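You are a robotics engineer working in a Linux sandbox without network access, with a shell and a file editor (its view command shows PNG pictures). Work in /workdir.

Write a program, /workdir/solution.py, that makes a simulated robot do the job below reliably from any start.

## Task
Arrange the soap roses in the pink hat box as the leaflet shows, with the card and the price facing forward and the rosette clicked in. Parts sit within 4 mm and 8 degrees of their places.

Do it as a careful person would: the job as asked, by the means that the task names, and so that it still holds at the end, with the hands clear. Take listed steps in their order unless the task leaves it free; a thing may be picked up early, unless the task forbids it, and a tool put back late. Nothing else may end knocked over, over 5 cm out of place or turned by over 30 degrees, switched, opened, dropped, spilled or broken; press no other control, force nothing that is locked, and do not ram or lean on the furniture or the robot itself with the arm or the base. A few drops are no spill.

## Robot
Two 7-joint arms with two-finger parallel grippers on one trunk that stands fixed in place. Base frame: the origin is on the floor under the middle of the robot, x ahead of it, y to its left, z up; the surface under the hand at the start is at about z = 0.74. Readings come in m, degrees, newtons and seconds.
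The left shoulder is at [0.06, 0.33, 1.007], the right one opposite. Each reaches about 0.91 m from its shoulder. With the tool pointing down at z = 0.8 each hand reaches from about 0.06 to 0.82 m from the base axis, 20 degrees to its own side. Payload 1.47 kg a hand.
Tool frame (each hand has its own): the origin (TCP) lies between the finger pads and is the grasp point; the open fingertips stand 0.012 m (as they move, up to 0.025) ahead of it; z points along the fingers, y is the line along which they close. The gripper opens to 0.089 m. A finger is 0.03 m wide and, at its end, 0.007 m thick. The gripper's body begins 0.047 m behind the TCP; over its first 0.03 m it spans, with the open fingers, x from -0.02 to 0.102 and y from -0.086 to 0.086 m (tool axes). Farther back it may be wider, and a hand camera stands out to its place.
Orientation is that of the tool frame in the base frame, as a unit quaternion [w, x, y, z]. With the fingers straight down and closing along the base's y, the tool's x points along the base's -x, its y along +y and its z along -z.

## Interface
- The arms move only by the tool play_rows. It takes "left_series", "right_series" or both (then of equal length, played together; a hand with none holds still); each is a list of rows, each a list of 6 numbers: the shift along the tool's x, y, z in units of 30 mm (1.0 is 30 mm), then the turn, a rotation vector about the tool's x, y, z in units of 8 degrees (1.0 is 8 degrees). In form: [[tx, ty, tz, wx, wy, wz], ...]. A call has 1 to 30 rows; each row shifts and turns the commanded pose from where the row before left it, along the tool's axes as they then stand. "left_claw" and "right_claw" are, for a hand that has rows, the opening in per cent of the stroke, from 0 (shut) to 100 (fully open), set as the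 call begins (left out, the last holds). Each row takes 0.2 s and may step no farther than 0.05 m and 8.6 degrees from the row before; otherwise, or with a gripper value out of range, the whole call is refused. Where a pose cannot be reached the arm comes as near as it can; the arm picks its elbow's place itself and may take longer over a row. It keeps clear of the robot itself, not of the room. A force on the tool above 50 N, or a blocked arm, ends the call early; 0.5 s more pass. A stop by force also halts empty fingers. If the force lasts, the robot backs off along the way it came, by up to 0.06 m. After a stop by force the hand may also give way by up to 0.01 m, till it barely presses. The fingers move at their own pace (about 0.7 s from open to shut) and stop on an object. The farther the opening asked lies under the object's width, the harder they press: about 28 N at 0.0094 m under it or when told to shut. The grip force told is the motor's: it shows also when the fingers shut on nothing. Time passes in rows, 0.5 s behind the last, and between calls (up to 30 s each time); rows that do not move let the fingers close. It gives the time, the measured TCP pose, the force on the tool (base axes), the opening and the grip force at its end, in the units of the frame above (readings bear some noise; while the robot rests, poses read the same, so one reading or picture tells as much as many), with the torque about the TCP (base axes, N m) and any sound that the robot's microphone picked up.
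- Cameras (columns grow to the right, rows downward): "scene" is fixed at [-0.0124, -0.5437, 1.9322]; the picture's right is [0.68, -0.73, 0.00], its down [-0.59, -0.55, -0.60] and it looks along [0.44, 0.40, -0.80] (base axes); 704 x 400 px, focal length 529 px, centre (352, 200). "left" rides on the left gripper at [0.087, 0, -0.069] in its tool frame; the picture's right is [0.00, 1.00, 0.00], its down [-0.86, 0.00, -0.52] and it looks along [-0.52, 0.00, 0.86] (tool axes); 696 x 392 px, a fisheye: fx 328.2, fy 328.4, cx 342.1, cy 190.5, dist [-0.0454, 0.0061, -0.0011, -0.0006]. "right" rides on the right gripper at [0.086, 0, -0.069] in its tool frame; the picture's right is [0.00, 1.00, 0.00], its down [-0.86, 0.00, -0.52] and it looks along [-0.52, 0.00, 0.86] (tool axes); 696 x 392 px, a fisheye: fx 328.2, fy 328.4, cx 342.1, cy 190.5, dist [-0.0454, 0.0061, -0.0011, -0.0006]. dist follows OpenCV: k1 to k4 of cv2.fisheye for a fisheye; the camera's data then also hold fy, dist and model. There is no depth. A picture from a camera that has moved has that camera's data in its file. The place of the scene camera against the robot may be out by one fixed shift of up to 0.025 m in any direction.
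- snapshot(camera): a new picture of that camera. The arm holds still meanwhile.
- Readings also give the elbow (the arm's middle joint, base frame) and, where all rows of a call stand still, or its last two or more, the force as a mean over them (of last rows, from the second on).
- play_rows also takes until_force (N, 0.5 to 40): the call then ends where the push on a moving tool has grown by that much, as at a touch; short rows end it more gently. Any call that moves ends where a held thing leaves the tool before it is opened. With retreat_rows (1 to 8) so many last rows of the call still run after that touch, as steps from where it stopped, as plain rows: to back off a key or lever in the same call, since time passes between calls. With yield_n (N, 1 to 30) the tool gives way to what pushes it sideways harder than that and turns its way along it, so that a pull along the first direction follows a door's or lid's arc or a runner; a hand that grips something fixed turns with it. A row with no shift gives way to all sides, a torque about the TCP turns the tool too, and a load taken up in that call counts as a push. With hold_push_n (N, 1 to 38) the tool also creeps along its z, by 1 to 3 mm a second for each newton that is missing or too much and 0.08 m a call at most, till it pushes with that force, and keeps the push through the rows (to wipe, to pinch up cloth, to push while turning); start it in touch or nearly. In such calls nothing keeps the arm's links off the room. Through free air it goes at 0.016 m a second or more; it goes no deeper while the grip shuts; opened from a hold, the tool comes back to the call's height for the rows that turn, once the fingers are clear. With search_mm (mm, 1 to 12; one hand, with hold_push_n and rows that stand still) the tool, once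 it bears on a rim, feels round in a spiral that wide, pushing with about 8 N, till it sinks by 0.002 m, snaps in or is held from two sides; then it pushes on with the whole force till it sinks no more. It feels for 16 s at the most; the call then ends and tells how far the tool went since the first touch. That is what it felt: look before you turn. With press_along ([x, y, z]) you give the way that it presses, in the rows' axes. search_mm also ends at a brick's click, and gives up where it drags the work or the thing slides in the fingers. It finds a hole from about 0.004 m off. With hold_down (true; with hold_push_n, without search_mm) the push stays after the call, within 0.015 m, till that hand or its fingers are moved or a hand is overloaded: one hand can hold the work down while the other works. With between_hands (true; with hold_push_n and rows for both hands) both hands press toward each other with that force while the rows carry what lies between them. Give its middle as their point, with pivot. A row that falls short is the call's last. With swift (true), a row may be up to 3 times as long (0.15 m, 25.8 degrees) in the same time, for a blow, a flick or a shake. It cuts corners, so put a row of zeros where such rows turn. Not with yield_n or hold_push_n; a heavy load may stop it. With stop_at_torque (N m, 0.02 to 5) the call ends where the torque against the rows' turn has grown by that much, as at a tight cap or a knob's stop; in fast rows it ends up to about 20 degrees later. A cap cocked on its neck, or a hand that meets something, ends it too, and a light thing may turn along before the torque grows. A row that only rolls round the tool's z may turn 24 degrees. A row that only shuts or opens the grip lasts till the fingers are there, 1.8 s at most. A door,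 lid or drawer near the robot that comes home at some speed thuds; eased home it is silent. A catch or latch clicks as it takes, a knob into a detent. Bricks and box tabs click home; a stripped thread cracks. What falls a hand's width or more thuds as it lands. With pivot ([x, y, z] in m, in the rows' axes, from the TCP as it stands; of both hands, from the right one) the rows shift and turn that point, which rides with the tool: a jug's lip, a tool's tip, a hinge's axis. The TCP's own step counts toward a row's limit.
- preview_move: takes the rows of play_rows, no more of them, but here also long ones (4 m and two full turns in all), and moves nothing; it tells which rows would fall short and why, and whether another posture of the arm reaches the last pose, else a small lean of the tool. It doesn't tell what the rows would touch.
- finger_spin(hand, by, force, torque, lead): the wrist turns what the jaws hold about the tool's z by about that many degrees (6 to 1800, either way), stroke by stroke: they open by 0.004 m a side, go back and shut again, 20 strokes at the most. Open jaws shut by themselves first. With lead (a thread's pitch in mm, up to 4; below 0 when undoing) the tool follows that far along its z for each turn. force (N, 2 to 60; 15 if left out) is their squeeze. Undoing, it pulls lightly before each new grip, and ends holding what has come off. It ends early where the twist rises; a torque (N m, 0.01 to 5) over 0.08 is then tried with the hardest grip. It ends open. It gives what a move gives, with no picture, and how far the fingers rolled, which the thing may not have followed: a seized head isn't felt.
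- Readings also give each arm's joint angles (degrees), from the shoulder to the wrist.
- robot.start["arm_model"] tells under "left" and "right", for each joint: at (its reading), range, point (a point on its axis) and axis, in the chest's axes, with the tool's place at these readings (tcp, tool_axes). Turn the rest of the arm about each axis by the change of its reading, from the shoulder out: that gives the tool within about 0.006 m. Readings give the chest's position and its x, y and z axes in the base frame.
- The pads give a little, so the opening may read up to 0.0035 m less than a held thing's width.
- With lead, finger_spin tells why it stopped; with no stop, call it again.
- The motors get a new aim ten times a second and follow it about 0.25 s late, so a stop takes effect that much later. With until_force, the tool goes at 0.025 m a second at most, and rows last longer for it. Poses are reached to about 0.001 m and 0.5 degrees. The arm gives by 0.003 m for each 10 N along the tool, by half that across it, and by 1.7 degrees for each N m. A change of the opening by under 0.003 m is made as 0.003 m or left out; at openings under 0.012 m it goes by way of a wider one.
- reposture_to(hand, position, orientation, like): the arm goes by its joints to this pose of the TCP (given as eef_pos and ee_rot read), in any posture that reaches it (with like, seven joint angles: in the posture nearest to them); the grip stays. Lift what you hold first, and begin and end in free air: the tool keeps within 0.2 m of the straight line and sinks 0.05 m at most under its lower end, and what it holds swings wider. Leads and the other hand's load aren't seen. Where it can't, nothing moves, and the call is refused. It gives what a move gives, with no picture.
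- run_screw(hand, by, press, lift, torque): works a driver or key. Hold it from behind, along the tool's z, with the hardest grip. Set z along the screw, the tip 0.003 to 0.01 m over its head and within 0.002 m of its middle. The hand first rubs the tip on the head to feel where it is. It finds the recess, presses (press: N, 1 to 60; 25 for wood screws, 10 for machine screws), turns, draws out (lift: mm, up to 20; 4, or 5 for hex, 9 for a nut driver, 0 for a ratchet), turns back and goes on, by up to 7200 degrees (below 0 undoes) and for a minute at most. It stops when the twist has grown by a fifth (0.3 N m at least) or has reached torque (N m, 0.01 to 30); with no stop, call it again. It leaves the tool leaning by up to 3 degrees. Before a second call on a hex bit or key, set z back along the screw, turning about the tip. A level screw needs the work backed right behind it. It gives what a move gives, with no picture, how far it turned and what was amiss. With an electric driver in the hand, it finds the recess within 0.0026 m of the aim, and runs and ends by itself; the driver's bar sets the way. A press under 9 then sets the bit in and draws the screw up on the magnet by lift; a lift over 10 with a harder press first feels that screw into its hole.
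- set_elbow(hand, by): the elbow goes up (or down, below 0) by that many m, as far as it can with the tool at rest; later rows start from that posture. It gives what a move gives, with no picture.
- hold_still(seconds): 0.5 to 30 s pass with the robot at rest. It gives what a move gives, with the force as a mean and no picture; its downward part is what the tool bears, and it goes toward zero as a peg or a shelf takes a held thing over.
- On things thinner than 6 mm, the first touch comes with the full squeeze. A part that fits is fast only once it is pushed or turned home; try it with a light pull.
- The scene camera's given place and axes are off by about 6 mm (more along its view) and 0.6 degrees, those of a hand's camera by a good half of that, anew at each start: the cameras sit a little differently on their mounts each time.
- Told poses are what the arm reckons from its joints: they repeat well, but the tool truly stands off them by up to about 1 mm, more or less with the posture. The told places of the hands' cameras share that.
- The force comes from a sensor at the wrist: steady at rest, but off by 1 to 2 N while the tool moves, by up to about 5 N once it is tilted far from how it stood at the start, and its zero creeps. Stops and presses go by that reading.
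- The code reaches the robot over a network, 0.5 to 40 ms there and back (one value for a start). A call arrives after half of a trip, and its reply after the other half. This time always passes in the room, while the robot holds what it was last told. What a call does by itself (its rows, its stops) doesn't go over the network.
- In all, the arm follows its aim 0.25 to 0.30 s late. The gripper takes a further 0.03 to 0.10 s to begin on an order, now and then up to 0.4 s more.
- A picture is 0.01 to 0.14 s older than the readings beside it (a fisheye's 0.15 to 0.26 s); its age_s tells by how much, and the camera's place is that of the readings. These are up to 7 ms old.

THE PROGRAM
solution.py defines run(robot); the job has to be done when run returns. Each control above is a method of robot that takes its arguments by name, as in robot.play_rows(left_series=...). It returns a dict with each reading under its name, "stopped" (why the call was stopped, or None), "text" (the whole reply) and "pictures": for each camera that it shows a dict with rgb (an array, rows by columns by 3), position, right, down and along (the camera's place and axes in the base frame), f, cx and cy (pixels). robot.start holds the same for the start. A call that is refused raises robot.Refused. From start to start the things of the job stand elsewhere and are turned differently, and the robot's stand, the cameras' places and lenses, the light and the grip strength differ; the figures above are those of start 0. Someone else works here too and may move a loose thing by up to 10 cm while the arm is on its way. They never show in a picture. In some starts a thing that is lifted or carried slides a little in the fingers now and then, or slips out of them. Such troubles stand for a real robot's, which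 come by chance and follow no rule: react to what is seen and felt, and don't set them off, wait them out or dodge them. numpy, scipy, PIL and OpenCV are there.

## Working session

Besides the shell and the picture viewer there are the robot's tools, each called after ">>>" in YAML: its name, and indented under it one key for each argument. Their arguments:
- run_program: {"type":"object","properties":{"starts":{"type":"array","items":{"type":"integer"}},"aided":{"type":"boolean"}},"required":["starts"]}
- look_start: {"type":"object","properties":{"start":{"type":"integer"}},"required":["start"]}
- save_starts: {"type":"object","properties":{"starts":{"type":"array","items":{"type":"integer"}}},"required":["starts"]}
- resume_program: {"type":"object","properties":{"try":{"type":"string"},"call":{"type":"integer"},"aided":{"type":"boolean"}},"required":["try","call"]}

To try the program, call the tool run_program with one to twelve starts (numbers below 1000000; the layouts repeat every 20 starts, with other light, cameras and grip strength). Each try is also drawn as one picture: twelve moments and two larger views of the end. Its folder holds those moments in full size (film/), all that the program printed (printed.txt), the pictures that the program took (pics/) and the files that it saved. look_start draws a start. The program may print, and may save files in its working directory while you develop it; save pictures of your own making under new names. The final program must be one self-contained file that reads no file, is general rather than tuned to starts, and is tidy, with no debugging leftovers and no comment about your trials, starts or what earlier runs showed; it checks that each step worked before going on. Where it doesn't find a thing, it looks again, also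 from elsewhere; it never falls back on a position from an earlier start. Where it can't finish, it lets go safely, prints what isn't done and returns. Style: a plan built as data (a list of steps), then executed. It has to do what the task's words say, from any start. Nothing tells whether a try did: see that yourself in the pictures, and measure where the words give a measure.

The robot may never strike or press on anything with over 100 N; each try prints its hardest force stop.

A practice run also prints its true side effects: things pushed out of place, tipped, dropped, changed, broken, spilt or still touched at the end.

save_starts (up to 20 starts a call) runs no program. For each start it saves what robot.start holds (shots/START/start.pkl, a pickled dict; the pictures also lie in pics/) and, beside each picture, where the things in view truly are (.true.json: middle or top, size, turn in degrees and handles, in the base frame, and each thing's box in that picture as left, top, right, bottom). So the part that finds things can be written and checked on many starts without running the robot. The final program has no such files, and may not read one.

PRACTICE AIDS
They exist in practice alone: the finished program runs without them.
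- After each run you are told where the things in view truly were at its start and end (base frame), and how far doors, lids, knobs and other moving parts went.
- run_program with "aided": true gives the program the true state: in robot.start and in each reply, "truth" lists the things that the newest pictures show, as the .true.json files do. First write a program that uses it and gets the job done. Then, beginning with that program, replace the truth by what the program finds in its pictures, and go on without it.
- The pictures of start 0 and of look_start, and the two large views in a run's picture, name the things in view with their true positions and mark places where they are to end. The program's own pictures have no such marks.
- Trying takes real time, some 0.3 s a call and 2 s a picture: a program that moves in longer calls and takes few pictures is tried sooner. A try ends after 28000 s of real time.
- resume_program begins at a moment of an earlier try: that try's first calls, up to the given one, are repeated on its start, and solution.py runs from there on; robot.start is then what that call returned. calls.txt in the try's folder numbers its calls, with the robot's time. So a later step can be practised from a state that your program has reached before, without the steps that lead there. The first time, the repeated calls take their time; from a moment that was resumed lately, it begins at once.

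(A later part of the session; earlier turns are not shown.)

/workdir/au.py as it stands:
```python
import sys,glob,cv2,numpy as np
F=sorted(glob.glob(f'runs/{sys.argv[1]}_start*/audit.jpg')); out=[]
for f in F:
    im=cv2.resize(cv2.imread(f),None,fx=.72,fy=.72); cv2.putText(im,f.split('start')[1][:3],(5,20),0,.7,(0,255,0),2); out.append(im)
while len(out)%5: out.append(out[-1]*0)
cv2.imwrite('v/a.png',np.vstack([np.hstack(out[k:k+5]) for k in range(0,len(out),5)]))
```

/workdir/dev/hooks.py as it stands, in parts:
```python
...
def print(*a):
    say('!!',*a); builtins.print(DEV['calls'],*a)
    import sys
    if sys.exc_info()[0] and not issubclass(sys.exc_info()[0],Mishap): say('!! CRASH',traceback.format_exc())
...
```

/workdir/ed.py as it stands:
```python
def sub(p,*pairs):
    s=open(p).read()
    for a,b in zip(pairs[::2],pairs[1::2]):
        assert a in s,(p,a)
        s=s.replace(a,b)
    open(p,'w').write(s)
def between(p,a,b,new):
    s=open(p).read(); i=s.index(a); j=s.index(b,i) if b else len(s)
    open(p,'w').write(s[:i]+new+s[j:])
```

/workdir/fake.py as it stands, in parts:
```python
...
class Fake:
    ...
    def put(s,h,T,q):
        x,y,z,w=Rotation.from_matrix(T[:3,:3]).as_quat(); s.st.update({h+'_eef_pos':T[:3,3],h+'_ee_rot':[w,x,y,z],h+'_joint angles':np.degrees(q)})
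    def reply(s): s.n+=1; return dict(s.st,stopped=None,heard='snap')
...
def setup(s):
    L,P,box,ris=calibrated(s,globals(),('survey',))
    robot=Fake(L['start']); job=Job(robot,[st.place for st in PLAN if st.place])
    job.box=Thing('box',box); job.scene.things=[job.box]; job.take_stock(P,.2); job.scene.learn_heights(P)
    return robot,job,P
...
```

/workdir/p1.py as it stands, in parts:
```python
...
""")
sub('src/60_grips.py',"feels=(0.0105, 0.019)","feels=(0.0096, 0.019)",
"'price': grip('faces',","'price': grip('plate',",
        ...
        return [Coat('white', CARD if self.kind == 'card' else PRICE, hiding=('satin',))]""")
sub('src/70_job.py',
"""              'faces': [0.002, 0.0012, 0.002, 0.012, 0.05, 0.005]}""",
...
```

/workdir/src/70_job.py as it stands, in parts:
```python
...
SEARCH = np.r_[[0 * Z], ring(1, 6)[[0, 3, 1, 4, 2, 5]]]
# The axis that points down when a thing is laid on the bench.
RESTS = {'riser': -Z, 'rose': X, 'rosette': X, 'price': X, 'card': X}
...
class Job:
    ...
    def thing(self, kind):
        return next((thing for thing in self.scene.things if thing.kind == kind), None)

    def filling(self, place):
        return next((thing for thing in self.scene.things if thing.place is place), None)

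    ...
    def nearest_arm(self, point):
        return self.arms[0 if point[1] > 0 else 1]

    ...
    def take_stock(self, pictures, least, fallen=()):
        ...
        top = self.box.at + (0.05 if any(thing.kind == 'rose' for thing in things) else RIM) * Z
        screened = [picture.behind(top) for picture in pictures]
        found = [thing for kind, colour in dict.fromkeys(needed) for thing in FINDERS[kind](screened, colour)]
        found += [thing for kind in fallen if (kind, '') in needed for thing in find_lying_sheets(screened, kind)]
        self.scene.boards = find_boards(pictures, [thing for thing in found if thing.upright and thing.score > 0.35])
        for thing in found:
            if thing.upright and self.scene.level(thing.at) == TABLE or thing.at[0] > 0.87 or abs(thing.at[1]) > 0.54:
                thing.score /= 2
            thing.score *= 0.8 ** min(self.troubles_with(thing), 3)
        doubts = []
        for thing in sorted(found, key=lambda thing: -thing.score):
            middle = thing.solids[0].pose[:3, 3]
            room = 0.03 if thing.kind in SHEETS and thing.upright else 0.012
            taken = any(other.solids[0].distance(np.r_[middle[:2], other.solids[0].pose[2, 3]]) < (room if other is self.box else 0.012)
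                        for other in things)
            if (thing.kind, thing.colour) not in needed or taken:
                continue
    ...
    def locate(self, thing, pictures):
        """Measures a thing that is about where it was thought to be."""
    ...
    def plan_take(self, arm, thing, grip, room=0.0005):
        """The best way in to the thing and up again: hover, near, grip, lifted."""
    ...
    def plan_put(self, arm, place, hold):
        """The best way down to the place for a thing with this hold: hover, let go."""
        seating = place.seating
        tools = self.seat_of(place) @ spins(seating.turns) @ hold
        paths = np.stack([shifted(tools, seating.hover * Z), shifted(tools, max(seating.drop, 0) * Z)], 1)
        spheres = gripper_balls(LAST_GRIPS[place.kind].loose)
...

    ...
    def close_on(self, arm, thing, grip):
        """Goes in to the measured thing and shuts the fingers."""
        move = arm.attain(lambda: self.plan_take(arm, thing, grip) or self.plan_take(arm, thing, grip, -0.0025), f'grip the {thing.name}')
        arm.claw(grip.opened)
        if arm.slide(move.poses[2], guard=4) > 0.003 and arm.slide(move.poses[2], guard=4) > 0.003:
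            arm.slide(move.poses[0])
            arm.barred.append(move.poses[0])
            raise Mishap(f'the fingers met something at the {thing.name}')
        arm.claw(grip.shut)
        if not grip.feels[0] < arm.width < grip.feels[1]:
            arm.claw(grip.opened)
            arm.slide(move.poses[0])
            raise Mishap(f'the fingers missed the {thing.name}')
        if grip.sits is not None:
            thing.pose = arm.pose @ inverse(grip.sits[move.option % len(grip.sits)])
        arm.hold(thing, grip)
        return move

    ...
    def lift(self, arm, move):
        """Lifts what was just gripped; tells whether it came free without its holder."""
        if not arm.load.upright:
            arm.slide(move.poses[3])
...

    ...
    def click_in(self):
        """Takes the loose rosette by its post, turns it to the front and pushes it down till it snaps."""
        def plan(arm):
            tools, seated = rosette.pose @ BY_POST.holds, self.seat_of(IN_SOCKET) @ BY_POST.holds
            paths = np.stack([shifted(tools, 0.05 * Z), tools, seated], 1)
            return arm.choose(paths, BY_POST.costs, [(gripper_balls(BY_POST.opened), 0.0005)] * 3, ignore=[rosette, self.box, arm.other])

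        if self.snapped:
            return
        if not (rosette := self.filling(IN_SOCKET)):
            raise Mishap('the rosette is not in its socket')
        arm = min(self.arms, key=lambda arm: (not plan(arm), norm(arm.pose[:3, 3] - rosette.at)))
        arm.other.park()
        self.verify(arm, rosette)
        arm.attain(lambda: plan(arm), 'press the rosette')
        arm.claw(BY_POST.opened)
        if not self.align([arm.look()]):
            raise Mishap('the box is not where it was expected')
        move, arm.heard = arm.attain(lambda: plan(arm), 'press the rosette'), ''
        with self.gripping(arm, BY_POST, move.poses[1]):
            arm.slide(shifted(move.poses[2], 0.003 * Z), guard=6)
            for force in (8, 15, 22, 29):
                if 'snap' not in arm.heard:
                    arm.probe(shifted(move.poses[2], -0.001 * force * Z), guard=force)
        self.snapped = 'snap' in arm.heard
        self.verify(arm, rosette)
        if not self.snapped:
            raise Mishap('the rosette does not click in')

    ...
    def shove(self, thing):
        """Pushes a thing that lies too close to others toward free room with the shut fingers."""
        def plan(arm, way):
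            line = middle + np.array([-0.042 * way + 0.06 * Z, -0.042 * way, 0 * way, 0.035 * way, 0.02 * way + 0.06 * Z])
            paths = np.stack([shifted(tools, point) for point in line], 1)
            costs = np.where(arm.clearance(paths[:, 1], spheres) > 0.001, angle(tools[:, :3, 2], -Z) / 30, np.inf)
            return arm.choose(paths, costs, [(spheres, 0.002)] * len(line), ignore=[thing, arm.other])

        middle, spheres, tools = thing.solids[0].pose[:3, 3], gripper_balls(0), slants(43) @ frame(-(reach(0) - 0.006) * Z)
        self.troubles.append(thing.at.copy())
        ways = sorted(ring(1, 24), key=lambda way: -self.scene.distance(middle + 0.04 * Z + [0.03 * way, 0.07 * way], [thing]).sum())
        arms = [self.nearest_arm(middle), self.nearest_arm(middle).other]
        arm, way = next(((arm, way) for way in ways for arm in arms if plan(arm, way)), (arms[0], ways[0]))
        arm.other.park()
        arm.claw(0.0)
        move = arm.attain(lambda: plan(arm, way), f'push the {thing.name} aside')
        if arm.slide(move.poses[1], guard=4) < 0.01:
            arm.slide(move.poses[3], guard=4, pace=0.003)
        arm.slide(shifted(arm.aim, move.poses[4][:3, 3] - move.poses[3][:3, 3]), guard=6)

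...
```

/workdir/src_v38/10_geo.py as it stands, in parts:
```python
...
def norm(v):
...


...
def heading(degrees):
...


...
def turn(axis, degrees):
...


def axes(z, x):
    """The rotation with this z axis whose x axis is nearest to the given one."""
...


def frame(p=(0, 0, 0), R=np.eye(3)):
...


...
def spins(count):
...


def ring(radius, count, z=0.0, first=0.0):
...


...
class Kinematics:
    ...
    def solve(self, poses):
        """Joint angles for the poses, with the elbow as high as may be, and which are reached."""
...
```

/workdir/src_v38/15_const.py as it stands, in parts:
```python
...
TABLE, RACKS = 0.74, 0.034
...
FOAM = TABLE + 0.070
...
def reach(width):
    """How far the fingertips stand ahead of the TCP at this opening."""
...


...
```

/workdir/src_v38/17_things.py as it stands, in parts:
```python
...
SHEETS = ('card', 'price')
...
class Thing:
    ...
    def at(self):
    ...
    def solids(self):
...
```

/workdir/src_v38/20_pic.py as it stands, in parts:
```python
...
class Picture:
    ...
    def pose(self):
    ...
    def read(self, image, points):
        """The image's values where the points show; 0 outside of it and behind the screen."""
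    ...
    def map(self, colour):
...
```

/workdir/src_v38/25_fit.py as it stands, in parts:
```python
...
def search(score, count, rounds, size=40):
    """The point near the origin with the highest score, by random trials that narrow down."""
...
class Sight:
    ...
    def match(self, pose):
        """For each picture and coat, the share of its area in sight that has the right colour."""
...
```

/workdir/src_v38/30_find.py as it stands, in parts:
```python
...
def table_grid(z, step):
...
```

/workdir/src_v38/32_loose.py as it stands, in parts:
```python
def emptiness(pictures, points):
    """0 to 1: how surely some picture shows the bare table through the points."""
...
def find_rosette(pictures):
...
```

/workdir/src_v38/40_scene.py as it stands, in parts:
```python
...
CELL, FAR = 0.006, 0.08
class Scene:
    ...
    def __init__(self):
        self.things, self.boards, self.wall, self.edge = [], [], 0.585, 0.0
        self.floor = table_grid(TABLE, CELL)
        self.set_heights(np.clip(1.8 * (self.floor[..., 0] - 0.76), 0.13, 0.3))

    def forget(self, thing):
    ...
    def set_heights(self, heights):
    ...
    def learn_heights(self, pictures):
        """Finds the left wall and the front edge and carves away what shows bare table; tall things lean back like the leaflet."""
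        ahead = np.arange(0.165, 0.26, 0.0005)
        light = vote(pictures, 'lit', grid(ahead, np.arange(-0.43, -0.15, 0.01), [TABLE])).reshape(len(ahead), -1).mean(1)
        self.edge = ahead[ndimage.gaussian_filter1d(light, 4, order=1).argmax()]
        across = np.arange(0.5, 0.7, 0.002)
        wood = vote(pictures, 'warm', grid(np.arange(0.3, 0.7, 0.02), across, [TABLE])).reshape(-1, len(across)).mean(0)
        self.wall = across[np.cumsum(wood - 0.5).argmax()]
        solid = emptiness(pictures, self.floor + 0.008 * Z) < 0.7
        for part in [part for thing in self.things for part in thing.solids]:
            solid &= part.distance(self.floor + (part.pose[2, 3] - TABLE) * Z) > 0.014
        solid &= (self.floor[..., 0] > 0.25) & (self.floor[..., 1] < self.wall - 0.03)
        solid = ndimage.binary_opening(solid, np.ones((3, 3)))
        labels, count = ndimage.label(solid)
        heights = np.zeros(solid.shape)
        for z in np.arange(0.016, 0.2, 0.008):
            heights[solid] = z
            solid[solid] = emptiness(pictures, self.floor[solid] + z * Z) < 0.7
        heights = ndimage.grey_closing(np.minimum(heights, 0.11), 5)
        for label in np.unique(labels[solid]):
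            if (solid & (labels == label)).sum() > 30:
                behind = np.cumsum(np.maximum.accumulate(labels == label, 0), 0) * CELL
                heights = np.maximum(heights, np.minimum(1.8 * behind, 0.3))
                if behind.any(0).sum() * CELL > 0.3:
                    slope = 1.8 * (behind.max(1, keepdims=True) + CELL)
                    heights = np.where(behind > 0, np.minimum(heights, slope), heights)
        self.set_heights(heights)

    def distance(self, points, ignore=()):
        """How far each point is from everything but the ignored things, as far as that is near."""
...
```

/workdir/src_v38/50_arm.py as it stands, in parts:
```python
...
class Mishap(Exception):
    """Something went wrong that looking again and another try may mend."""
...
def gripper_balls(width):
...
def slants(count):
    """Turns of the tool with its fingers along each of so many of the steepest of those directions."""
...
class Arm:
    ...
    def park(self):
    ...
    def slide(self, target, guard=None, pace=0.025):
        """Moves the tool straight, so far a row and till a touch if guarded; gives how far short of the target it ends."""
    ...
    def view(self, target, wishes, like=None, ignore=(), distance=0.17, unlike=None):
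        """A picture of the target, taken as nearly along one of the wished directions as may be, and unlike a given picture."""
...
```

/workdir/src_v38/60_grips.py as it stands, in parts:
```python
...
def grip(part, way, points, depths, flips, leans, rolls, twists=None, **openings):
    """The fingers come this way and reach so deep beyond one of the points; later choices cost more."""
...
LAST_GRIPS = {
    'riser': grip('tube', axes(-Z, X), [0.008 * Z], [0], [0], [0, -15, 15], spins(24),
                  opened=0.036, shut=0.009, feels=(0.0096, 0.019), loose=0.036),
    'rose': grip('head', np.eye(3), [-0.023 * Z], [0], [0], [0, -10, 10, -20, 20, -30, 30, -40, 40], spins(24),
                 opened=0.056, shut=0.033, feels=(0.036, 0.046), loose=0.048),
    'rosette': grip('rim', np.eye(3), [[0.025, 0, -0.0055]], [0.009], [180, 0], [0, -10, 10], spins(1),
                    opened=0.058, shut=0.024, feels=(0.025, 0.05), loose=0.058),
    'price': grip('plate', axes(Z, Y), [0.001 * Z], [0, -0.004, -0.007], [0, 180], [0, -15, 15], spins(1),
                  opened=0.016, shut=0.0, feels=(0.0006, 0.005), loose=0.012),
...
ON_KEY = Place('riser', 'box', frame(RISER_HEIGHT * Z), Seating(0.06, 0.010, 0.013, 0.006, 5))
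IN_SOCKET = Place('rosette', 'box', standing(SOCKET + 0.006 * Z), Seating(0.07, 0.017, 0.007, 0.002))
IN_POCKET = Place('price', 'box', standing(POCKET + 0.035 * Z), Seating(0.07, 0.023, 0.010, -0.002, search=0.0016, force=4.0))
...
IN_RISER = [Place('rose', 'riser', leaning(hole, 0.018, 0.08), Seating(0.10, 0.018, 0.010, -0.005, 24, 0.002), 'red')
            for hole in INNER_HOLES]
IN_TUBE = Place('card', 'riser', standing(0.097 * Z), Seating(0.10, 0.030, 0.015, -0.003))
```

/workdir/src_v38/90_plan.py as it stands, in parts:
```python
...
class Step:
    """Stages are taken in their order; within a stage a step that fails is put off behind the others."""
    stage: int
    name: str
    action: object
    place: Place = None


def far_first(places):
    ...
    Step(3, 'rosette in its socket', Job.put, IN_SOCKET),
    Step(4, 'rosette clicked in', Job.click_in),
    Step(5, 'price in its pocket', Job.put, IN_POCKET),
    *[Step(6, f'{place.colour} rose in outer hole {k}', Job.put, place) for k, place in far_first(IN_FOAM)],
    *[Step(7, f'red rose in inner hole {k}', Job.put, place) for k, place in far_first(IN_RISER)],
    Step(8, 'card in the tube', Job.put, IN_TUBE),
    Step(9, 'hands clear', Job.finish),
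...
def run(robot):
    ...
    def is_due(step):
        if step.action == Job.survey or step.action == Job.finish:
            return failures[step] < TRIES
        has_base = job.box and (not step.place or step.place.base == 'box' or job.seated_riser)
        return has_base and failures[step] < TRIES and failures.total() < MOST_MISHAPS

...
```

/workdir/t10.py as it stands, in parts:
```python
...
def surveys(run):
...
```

```bash
cd /workdir && cat > t37.py <<'E'
import sys; sys.argv=['x']
from fake import *
robot,job,P=setup(21)
for a in job.arms: robot.put(a.name,a.rest,a.kinematics.solve(a.rest)[0][0]); a.read(robot.reply()); a.aim=a.pose
job.scene.things=[job.box,job.thing('price')]; job.scene.set_heights(np.zeros(job.scene.floor.shape[:2])+1e-3)
print(job.thing('price').at)
leans=[0,-15,15,-30,30,-45,45]
g=grip('plate', axes(Z, Y), [0.001 * Z], [0], [0, 180], leans, spins(1),opened=0.016, shut=0.0, feels=(0.0006, 0.005), loose=0.012)
for x,y in [(.33,-.072),(.33,0),(.33,.07),(.30,0),(.36,-.05),(.40,-.07)]:
    job.box.pose=frame([x,y,FOAM],turn(Z,180))
    for arm in job.arms:
        print(x,y,arm.name,[None if (m:=job.plan_put(arm,IN_POCKET,h)) is None else round(float(m.cost),1) for h in g.holds])
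for arm in job.arms:
    print('take',arm.name,[None if (m:=job.plan_take(arm,job.thing('price'),replace(g,holds=h[None],costs=np.zeros(1)))) is None else round(float(m.cost),1) for h in g.holds])
E
tail -5 fake.py; timeout 500 python t37.py; sed -n 100,169p src/10_geo.py
```

```text
    print(s,' '.join(out),'calls',robot.n,'short',getattr(robot,'short',0),'swings',robot.swings,'sep',*sep,'%.0fs'%(time.time()-t0),flush=True)
    globals()['Sight']=real
    return job
if __name__=='__main__':
    for s in map(int,filter(str.isdigit,sys.argv[1:])): dry(s)
[ 0.57  -0.295  0.805]
0.33 -0.072 left [1.0, 0.7, 1.3, 1.2, None, 1.2, None, 1.1, None, 0.5, None, 1.0, None, 1.2]
0.33 -0.072 right [None, None, None, 0.7, None, 0.2, None, None, None, None, None, 1.5, None, 1.3]
0.33 0 left [1.1, None, 1.2, None, 1.4, None, None, 0.5, 0.2, None, 0.3, None, None, None]
0.33 0 right [None, 0.7, None, 0.2, None, 0.2, None, None, None, 1.4, None, 1.3, None, 1.4]
0.33 0.07 left [1.5, None, 1.2, None, 1.3, None, 1.4, 1.2, 0.4, None, 0.2, None, 0.3, None]
0.33 0.07 right [0.7, 0.2, None, 0.2, None, None, None, 1.2, None, 1.1, None, 1.4, None, None]
0.3 0 left [1.4, None, 1.4, None, None, None, None, 0.6, 0.3, None, None, None, None, None]
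0.3 0 right [None, 0.8, None, 0.3, None, 0.3, None, None, None, 1.7, None, 1.4, None, 1.5]
0.36 -0.05 left [0.8, 0.8, 1.1, 1.2, 1.3, 1.3, None, 0.2, 0.2, 0.6, 0.2, 1.0, None, 1.2]
0.36 -0.05 right [None, 1.0, None, 0.3, None, 0.2, None, None, None, 1.3, None, 1.0, None, 1.2]
0.4 -0.07 left [0.6, 0.4, 0.9, 0.7, 1.1, 0.8, None, 0.2, 0.2, 0.2, 0.2, 0.6, None, 0.8]
0.4 -0.07 right [None, 0.9, None, 0.2, None, 0.2, None, None, None, 1.1, None, 0.7, None, 1.0]
take left [None, None, None, 1.4, None, 2.2, None, None, None, None, None, 1.3, None, 2.2]
take right [0.4, 0.6, 0.7, 1.2, 1.3, 2.1, 2.2, 0.6, 0.7, 0.8, 1.2, 1.4, 2.1, 2.4]


def grid(*ranges):
    return np.array(list(itertools.product(*ranges)), float)


class Kinematics:
    """Forward and inverse kinematics of one arm, for many poses at once."""

    def __init__(self, model, chest):
        self.at = np.radians(model['at'])
        self.low, self.high = np.radians(model['range']).T + np.radians([[8], [-8]])
        self.low[3], self.high[3], self.low[5] = np.radians([24, 150, -50])
        self.points = np.array(model['point']) + chest
        self.axes = unit(model['axis'])
        self.cross = np.array([np.cross(np.eye(3), a) for a in self.axes])
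        tool_axes = Rotation.from_matrix(np.array(model['tool_axes']).T).as_matrix()
        self.tool = frame(np.array(model['tcp']) + chest, tool_axes)
        self.shoulder = self.points[0]

    def forward(self, q):
        """The tool's poses, the joints' axes and a point on each of them."""
        n = len(q)
        T = np.tile(np.eye(4), (n, 1, 1))
        R, t = T[:, :3, :3], T[:, :3, 3]
        directions, points = np.empty((n, 7, 3)), np.empty((n, 7, 3))
        for j, K in enumerate(self.cross):
            directions[:, j], points[:, j] = R @ self.axes[j], R @ self.points[j] + t
            a = (q[:, j] - self.at[j])[:, None, None]
            R = R @ (np.eye(3) + np.sin(a) * K + (1 - np.cos(a)) * (K @ K))
            t = points[:, j] - R @ self.points[j]
        T[:, :3, :3], T[:, :3, 3] = R, t
        return T @ self.tool, directions, points

    def follow(self, poses, q, swing=None, steps=20):
        """Joint angles for the poses, reached from q, and which of them are reached."""
        for step in range(steps):
            T, directions, points = self.forward(q)
            spin = Rotation.from_matrix(poses[:, :3, :3] @ np.swapaxes(T[:, :3, :3], 1, 2))
            error = np.c_[poses[:, :3, 3] - T[:, :3, 3], 0.25 * spin.as_rotvec()]
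            J = np.concatenate([np.cross(directions, T[:, None, :3, 3] - points), 0.25 * directions], 2)
            pull = np.zeros_like(q)
            if swing is not None and step < steps - 10:
                pull[:, 2] = 0.5 * (swing - q[:, 2])
            ease = np.where((q <= self.low) | (q >= self.high), 0.05, 1.0) * [1, 1, 0.5, 1, 1, 1, 1]
            Jw = J * ease[:, :, None]
            rest = error - np.einsum('nji,nj->ni', J, pull)
            move = Jw @ np.linalg.solve(np.swapaxes(J, 1, 2) @ Jw + 2e-5 * np.eye(6), rest[:, :, None])
            move = move[:, :, 0] + pull
            move /= np.maximum(1, np.abs(move).max(1, keepdims=True) / 0.4)
            q = np.clip(q + move, self.low, self.high)
        return q, norm(error) < 0.001

    def solve(self, poses):
        """Joint angles for the poses, with the elbow as high as may be, and which are reached."""
        poses = np.asarray(poses).reshape(-1, 4, 4)
        best, done = np.zeros((len(poses), 7)), np.zeros(len(poses), bool)
        wrist = poses[:, :3, 3] - 0.25 * poses[:, :3, 2] - self.shoulder
        for swing in np.radians([0, 35, -35]):
            todo = np.flatnonzero(~done & (norm(wrist) < 0.76))
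            if not len(todo):
                break
            q = np.tile(np.radians([0.0, 10, 0, 95, 0, 85, 0]), (len(todo), 1))
            q[:, 0] = -np.sign(self.shoulder[1]) * np.radians(azimuth(wrist[todo]))
            T, directions, _ = self.forward(q)
            E = np.swapaxes(T[:, :3, :3], 1, 2) @ poses[todo, :3, :3]
            twist = np.arctan2(E[:, 1, 0] - E[:, 0, 1], E[:, 0, 0] + E[:, 1, 1])
            q[:, 6] = twist * np.sign((directions[:, 6] * T[:, :3, 2]).sum(1))
            best[todo], done[todo] = self.follow(poses[todo], q, swing, 32)
        return best, done
```

```bash
cd /workdir && cat > t38.py <<'E'
from t10 import *
for run,k in [(f'041_start{s}',0) for s in range(123,133)]+[('041_start130',3),('041_start130',4)]+[(f'038_start{s}',0) for s in range(113,123)]:
    try: P=surveys(run)[k]
    except Exception as e: print(run,'x',e); continue
    F=sorted(find_rosette(P),key=lambda t:-t.score)[:3]
    print(run[-3:],k,[(t.solids[0].pose[:2,3].round(2).tolist(),round(float(t.score),2),round(float(emptiness(P,t.solids[0].pose[:3,3]+ring(.008,6,.045)).mean()),2)) for t in F if t.score>.15],flush=True)
E
timeout 560 python t38.py
```

```text
123 0 [([0.45, -0.22], 0.93, 1.0), ([0.62, -0.45], 0.58, 0.72), ([0.62, -0.51], 0.51, 0.7)]
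124 0 [([0.66, -0.37], 0.83, 0.75), ([0.62, -0.46], 0.58, 0.42), ([0.61, -0.51], 0.53, 0.68)]
125 0 [([0.45, -0.22], 0.91, 1.0), ([0.62, -0.5], 0.59, 0.5), ([0.62, -0.56], 0.47, 0.67)]
126 0 [([0.7, -0.42], 0.85, 1.0), ([0.56, -0.22], 0.65, 1.0), ([0.62, -0.5], 0.56, 0.53)]
127 0 [([0.54, -0.15], 0.91, 0.99), ([0.62, -0.46], 0.65, 0.02), ([0.62, -0.51], 0.55, 0.01)]
128 0 [([0.45, -0.28], 0.91, 1.0), ([0.62, -0.45], 0.6, 0.46), ([0.62, -0.51], 0.52, 0.64)]
129 0 [([0.4, -0.38], 0.94, 0.93), ([0.62, -0.51], 0.63, 0.5), ([0.62, -0.56], 0.47, 0.62)]
130 0 [([0.78, -0.23], 0.89, 1.0), ([0.62, -0.5], 0.59, 0.42), ([0.62, -0.45], 0.53, 0.42)]
131 0 [([0.44, -0.3], 0.95, 1.0), ([0.62, -0.46], 0.63, 0.33), ([0.62, -0.51], 0.54, 0.37)]
132 0 [([0.51, -0.32], 0.94, 1.0), ([0.62, -0.46], 0.61, 0.46), ([0.62, -0.4], 0.5, 0.29)]
130 3 [([0.9, -0.29], 0.79, 0.92), ([0.62, -0.5], 0.58, 0.47), ([0.62, -0.46], 0.42, 0.41)]
130 4 [([0.9, -0.29], 0.79, 0.95), ([0.69, -0.49], 0.67, 1.0), ([0.68, -0.44], 0.64, 0.62)]
113 0 [([0.56, -0.36], 0.74, 0.43), ([0.62, -0.46], 0.58, 0.0), ([0.33, -0.13], 0.56, 1.0)]
114 0 [([0.46, -0.36], 0.95, 0.96), ([0.62, -0.45], 0.65, 0.4), ([0.62, -0.51], 0.48, 0.29)]
115 0 [([0.41, 0.44], 0.87, 1.0), ([0.43, -0.22], 0.8, 1.0), ([0.62, -0.5], 0.55, 0.38)]
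116 0 [([0.48, -0.26], 0.9, 1.0), ([0.77, -0.37], 0.8, 0.94), ([0.61, -0.52], 0.48, 0.43)]
117 0 [([0.44, -0.37], 0.95, 0.78), ([0.62, -0.46], 0.49, 0.34), ([0.62, -0.52], 0.47, 0.67)]
118 0 [([0.38, -0.36], 0.96, 1.0), ([0.62, -0.5], 0.58, 0.48), ([0.62, -0.56], 0.47, 0.65)]
119 0 [([0.72, -0.33], 0.95, 1.0), ([0.62, -0.46], 0.66, 0.13), ([0.42, -0.38], 0.56, 0.92)]
120 0 [([0.66, -0.38], 0.84, 1.0), ([0.62, -0.5], 0.59, 0.69), ([0.62, -0.45], 0.53, 0.51)]
121 0 [([0.4, -0.08], 0.95, 1.0), ([0.62, -0.45], 0.62, 0.49), ([0.62, -0.51], 0.5, 0.51)]
122 0 [([0.46, -0.38], 0.95, 1.0), ([0.62, -0.5], 0.6, 0.5), ([0.62, -0.56], 0.49, 0.67)]
```

```bash
cd /workdir && for r in $(ls runs | cut -d_ -f1 | sort -u); do n=$(ls -d runs/${r}_start* | wc -l); d=$(cat runs/${r}_start*/log.txt 2>/dev/null | grep -c "DROP"); c=$(cat runs/${r}_start*/log.txt 2>/dev/null | grep -c "shows card.*True"); echo "$r n=$n forced=$d cards=$c :" $(cat runs/${r}_start*/log.txt 2>/dev/null | grep "!!.*slipped" | sed 's/.*: the //; s/ slipped.*//; s/.* rose/rose/' | sort | uniq -c | tr '\n' ' '); done 2>/dev/null | awk '$4!="cards=0" || NF>5'; grep -H "!!.*\(card\|price\) slipped" runs/*/log.txt | grep -v "037_" | cut -c1-150
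```

```text
021 n=6 forced=0 cards=0 : 1 rose
023 n=4 forced=0 cards=3 : 1 rose
026 n=12 forced=0 cards=9 : 1 price 13 rose
027 n=6 forced=0 cards=6 : 1 box
031 n=6 forced=0 cards=6 : 1 box
032 n=10 forced=0 cards=8 : 1 card 1 price 4 rose
036 n=2 forced=3 cards=0 : 3 card 2 price
037 n=3 forced=6 cards=0 : 3 card 3 price
038 n=10 forced=0 cards=9 : 3 rose
041 n=10 forced=0 cards=9 : 7 rose
runs/026_start79/log.txt:[219 298s 457r] !! price in its pocket: the price slipped out of the fingers
runs/032_start105/log.txt:[235 309s 372r] !! price in its pocket: the price slipped out of the fingers
runs/032_start111/log.txt:[1081 1575s 1784r] !! card in the tube: the card slipped out of the fingers
runs/036_start103/log.txt:[143 179s 182r] !! price in its pocket: the price slipped out of the fingers
runs/036_start103/log.txt:[243 302s 325r] !! card in the tube: the card slipped out of the fingers
runs/036_start103/log.txt:[298 362s 391r] !! card in the tube: the card slipped out of the fingers
runs/036_start108/log.txt:[139 168s 169r] !! price in its pocket: the price slipped out of the fingers
runs/036_start108/log.txt:[604 912s 1056r] !! card in the tube: the card slipped out of the fingers
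```

```bash
cd /workdir; cat dev/e_sheets.py
```

```text
PLAN=[p for p in PLAN if p.stage not in (3,4,6,7)]
_n=Counter()
def _rule(job,t,part,rng):
    _n[t.kind]+=1
    if t.kind in SHEETS and _n[t.kind]==1: return unit((job.box.at-t.at)*[1,1,0]+rng.normal(0,.1,3)*[1,1,0])*rng.uniform(.01,.06)+rng.uniform(0,.04)*Z
_fumbles(_rule)
TRIES=3
```

```bash
cd /workdir && python - <<'E'
import glob,re,json
for f in sorted(glob.glob('runs/0*/log.txt')):
    if f[5:8] in('036','037') or int(f[5:8])<21: continue
    L=open(f).read().splitlines(); claws=[]
    for l in L:
        m=re.match(r'\[(\d+) (\d+)s',l)
        if not m: continue
        c,t=map(int,m.groups())
        if re.search(r'claw (left|right) (0\.0|0\.033|0\.024|0\.009|0\.034) ',l): claws.append((c,t,l.split('claw')[1].strip()))
        if '!!' in l and 'slipped' in l:
            print(f[5:17],l.split(': the ')[1][:10],'dt',t-claws[-1][1],'dcalls',c-claws[-1][0],claws[-1][2],'| prev',t-claws[-2][1] if len(claws)>1 else '')
E
```

```text
021_start48/ pink rose  dt 4 dcalls 2 right 0.0 0.0049 | prev 45
023_start54/ pink rose  dt 4 dcalls 2 left 0.0 0.0048 | prev 171
026_start70/ cream rose dt 3 dcalls 2 left 0.0 0.0047 | prev 61
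026_start70/ pink rose  dt 1 dcalls 1 left 0.0 0.0047 | prev 58
026_start70/ red rose s dt 2 dcalls 1 right 0.0 0.0047 | prev 64
026_start70/ red rose s dt 3 dcalls 2 right 0.0 0.0047 | prev 69
026_start70/ red rose s dt 1 dcalls 1 right 0.0 0.0047 | prev 63
026_start72/ cream rose dt 9 dcalls 5 right 0.033 0.0393 | prev 30
026_start75/ red rose s dt 7 dcalls 5 right 0.033 0.0396 | prev 24
026_start77/ pink rose  dt 6 dcalls 5 right 0.033 0.0395 | prev 22
026_start77/ cream rose dt 4 dcalls 2 right 0.0 0.0047 | prev 79
026_start77/ red rose s dt 4 dcalls 2 left 0.0 0.0047 | prev 72
026_start79/ price slip dt 1 dcalls 1 right 0.0 0.0017 | prev 95
026_start79/ red rose s dt 1 dcalls 1 right 0.0 0.0048 | prev 69
026_start79/ red rose s dt 66 dcalls 51 left 0.033 0.0392 | prev 83
026_start80/ pink rose  dt 4 dcalls 2 right 0.0 0.0043 | prev 63
027_start72/ box slippe dt 11 dcalls 8 left 0.0 0.0324 | prev 
031_start92/ box slippe dt 5 dcalls 4 left 0.0 0.0324 | prev 
032_start103 red rose s dt 7 dcalls 4 right 0.0 0.0048 | prev 74
032_start105 price slip dt 1 dcalls 1 right 0.0 0.0016 | prev 28
032_start110 pink rose  dt 5 dcalls 3 left 0.0 0.0047 | prev 85
032_start111 pink rose  dt 6 dcalls 5 right 0.033 0.0396 | prev 28
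032_start111 card slipp dt 3 dcalls 2 right 0.0 0.0019 | prev 65
032_start112 pink rose  dt 7 dcalls 5 left 0.033 0.0392 | prev 25
038_start118 cream rose dt 3 dcalls 1 left 0.033 0.0387 | prev 27
038_start120 pink rose  dt 4 dcalls 2 left 0.0 0.0047 | prev 66
038_start120 cream rose dt 3 dcalls 2 right 0.0 0.0047 | prev 236
041_start125 red rose s dt 1 dcalls 1 right 0.0 0.0047 | prev 66
041_start125 red rose s dt 6 dcalls 3 left 0.0 0.0043 | prev 63
041_start126 red rose s dt 2 dcalls 1 right 0.0 0.0047 | prev 62
041_start130 red rose s dt 3 dcalls 2 right 0.0 0.0048 | prev 70
041_start130 red rose s dt 6 dcalls 5 right 0.033 0.0396 | prev 21
041_start131 pink rose  dt 1 dcalls 1 left 0.0 0.0049 | prev 52
041_start131 red rose s dt 4 dcalls 2 left 0.0 0.0049 | prev 65
```

```bash
cd /workdir
python - <<'E'
from ed import *
J='src/70_job.py'
sub('src/60_grips.py',"[0, -0.004, -0.007], [0, 180], [0, -15, 15], spins(1),","[0, -0.004, -0.007], [0, 180], [0, -15, 15, -30, 30, -42, 42], spins(1),")
sub(J,"if arm.slide(move.poses[2], guard=4) > 0.003 and arm.slide(move.poses[2], guard=4) > 0.003:","if all(arm.slide(move.poses[2], guard=4) > (0.003 if arm.touched else 0.005) for _ in range(2)):",
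"""            thing.score *= 0.8 **""","""            if thing.kind == 'rosette' and self.scene.height(thing.solids[0].pose[:3, 3]) > 0.06:
                thing.score /= 4
            thing.score *= 0.8 **""")
sub('src/40_scene.py',"""        self.floor = table_grid(TABLE, CELL)
""","""        self.floor = table_grid(TABLE, CELL)
        self.heights = np.zeros(self.floor.shape[:2])
""","""        self.set_heights(heights)

""","""        self.heights = heights
        self.set_heights(heights)

    def height(self, point):
        \"\"\"How high the last pictures showed something other than the known things at this point.\"\"\"
        return ndimage.map_coordinates(self.heights, (point - self.floor[0, 0])[:2, None] / CELL, order=0, mode='nearest')[0]

""")
between(J,"        middle, spheres, tools = thing.solids[0].pose[:3, 3], gripper_balls(0)","        arm, way = next(","""        def merit(way):
            ends = middle + 0.04 * Z + [0.03 * way, 0.07 * way]
            astray = norm(ends[1, :2] - np.clip(ends[1, :2], *HANDY))
            return np.minimum(self.scene.distance(ends, [thing]), 0.05).sum() - 2 * astray

        self.troubles.append(thing.at.copy())
        arms = [self.nearest_arm(thing.at), self.nearest_arm(thing.at).other]
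        arms[1].park()
        self.locate(thing, [arms[0].view(thing.at, [side * 0.4 * Y - Z], ignore=[thing]) for side in (1, -1)])
        middle, spheres, tools = thing.solids[0].pose[:3, 3], gripper_balls(0), slants(43) @ frame(-(reach(0) - 0.006) * Z)
        ways = sorted(ring(1, 24), key=merit, reverse=True)
""")
sub(J,"""# The axis that points down""","""# The corners of the part of the bench where the hands get at things well.
HANDY = [0.3, -0.42], [0.77, 0.44]
# The axis that points down""")
P='src/90_plan.py'
sub(P,"""    place: Place = None
""","""    place: Place = None
    needs: Place = None
""",
"Step(4, 'rosette clicked in', Job.click_in),","Step(4, 'rosette clicked in', Job.click_in, needs=IN_SOCKET),",
"Job.put, place) for k, place in far_first(IN_RISER)","Job.put, place, ON_KEY) for k, place in far_first(IN_RISER)",
"Job.put, IN_TUBE),","Job.put, IN_TUBE, ON_KEY),",
"""        has_base = job.box and (not step.place or step.place.base == 'box' or job.seated_riser)
        return has_base and""","""        ready = job.filling(step.needs) if step.needs else job.box
        return ready and""")
sub(J,"""        if not (rosette := self.filling(IN_SOCKET)):
            raise Mishap('the rosette is not in its socket')
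""","""        rosette = self.filling(IN_SOCKET)
""")
E
cat > t39.py <<'E'
import sys; sys.argv=['x']
from fake import *
robot,job,P=setup(21)
for a in job.arms: robot.put(a.name,a.rest,a.kinematics.solve(a.rest)[0][0]); a.read(robot.reply()); a.aim=a.pose
print(job.scene.edge)
arm=job.arms[1]
for kind in SHEETS:
  job.scene.things=[job.box]
  top={'price':.014,'card':.019}[kind]
  for y in (-.47,-.485,-.5,-.53,-.56):
    row=[]
    for az in (-45,-30,-15,0,15,30,45,60):
        for over in (.024,):
            z=heading(az); t=Thing(kind,frame(np.array([job.scene.edge,y,TABLE+.001])+(top-over)*z,axes(z,Z)))
            job.scene.things=[job.box,t]
            m=job.plan_take(arm,t,LAST_GRIPS[kind]); row.append('  -  ' if m is None else '%5.1f'%m.cost)
    print(kind,y,*row)
print(np.degrees(m.q) if m else '')
E
timeout 500 python t39.py
```

```text
0.18600000000000003
card -0.47   -     -     -    10.6   9.1   8.6   9.2  10.8
card -0.485   -     -     -    10.2   8.7   8.4   9.0  10.7
card -0.5   -     -    10.2   8.8   8.3   8.2   8.9  10.5
card -0.53   -     -     9.9   8.5   8.0   8.0   8.7  10.4
card -0.56   -    10.2   8.6   8.1   7.7   8.0   8.7  10.4
price -0.47   -     -     -    10.7   9.1   8.6   9.2  11.0
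price -0.485   -     -    12.0  10.1   8.7   8.4   9.1  10.8
price -0.5   -    13.7  10.2   8.8   8.3   8.2   8.9  10.7
price -0.53   -    11.8   9.9   8.5   8.0   8.0   8.8  10.5
price -0.56  12.2   9.9   8.4   8.0   7.7   8.0   8.8  10.5
[-113.6495   55.5889    0.008   110.2295   37.2041  101.3651  -81.4788]
```

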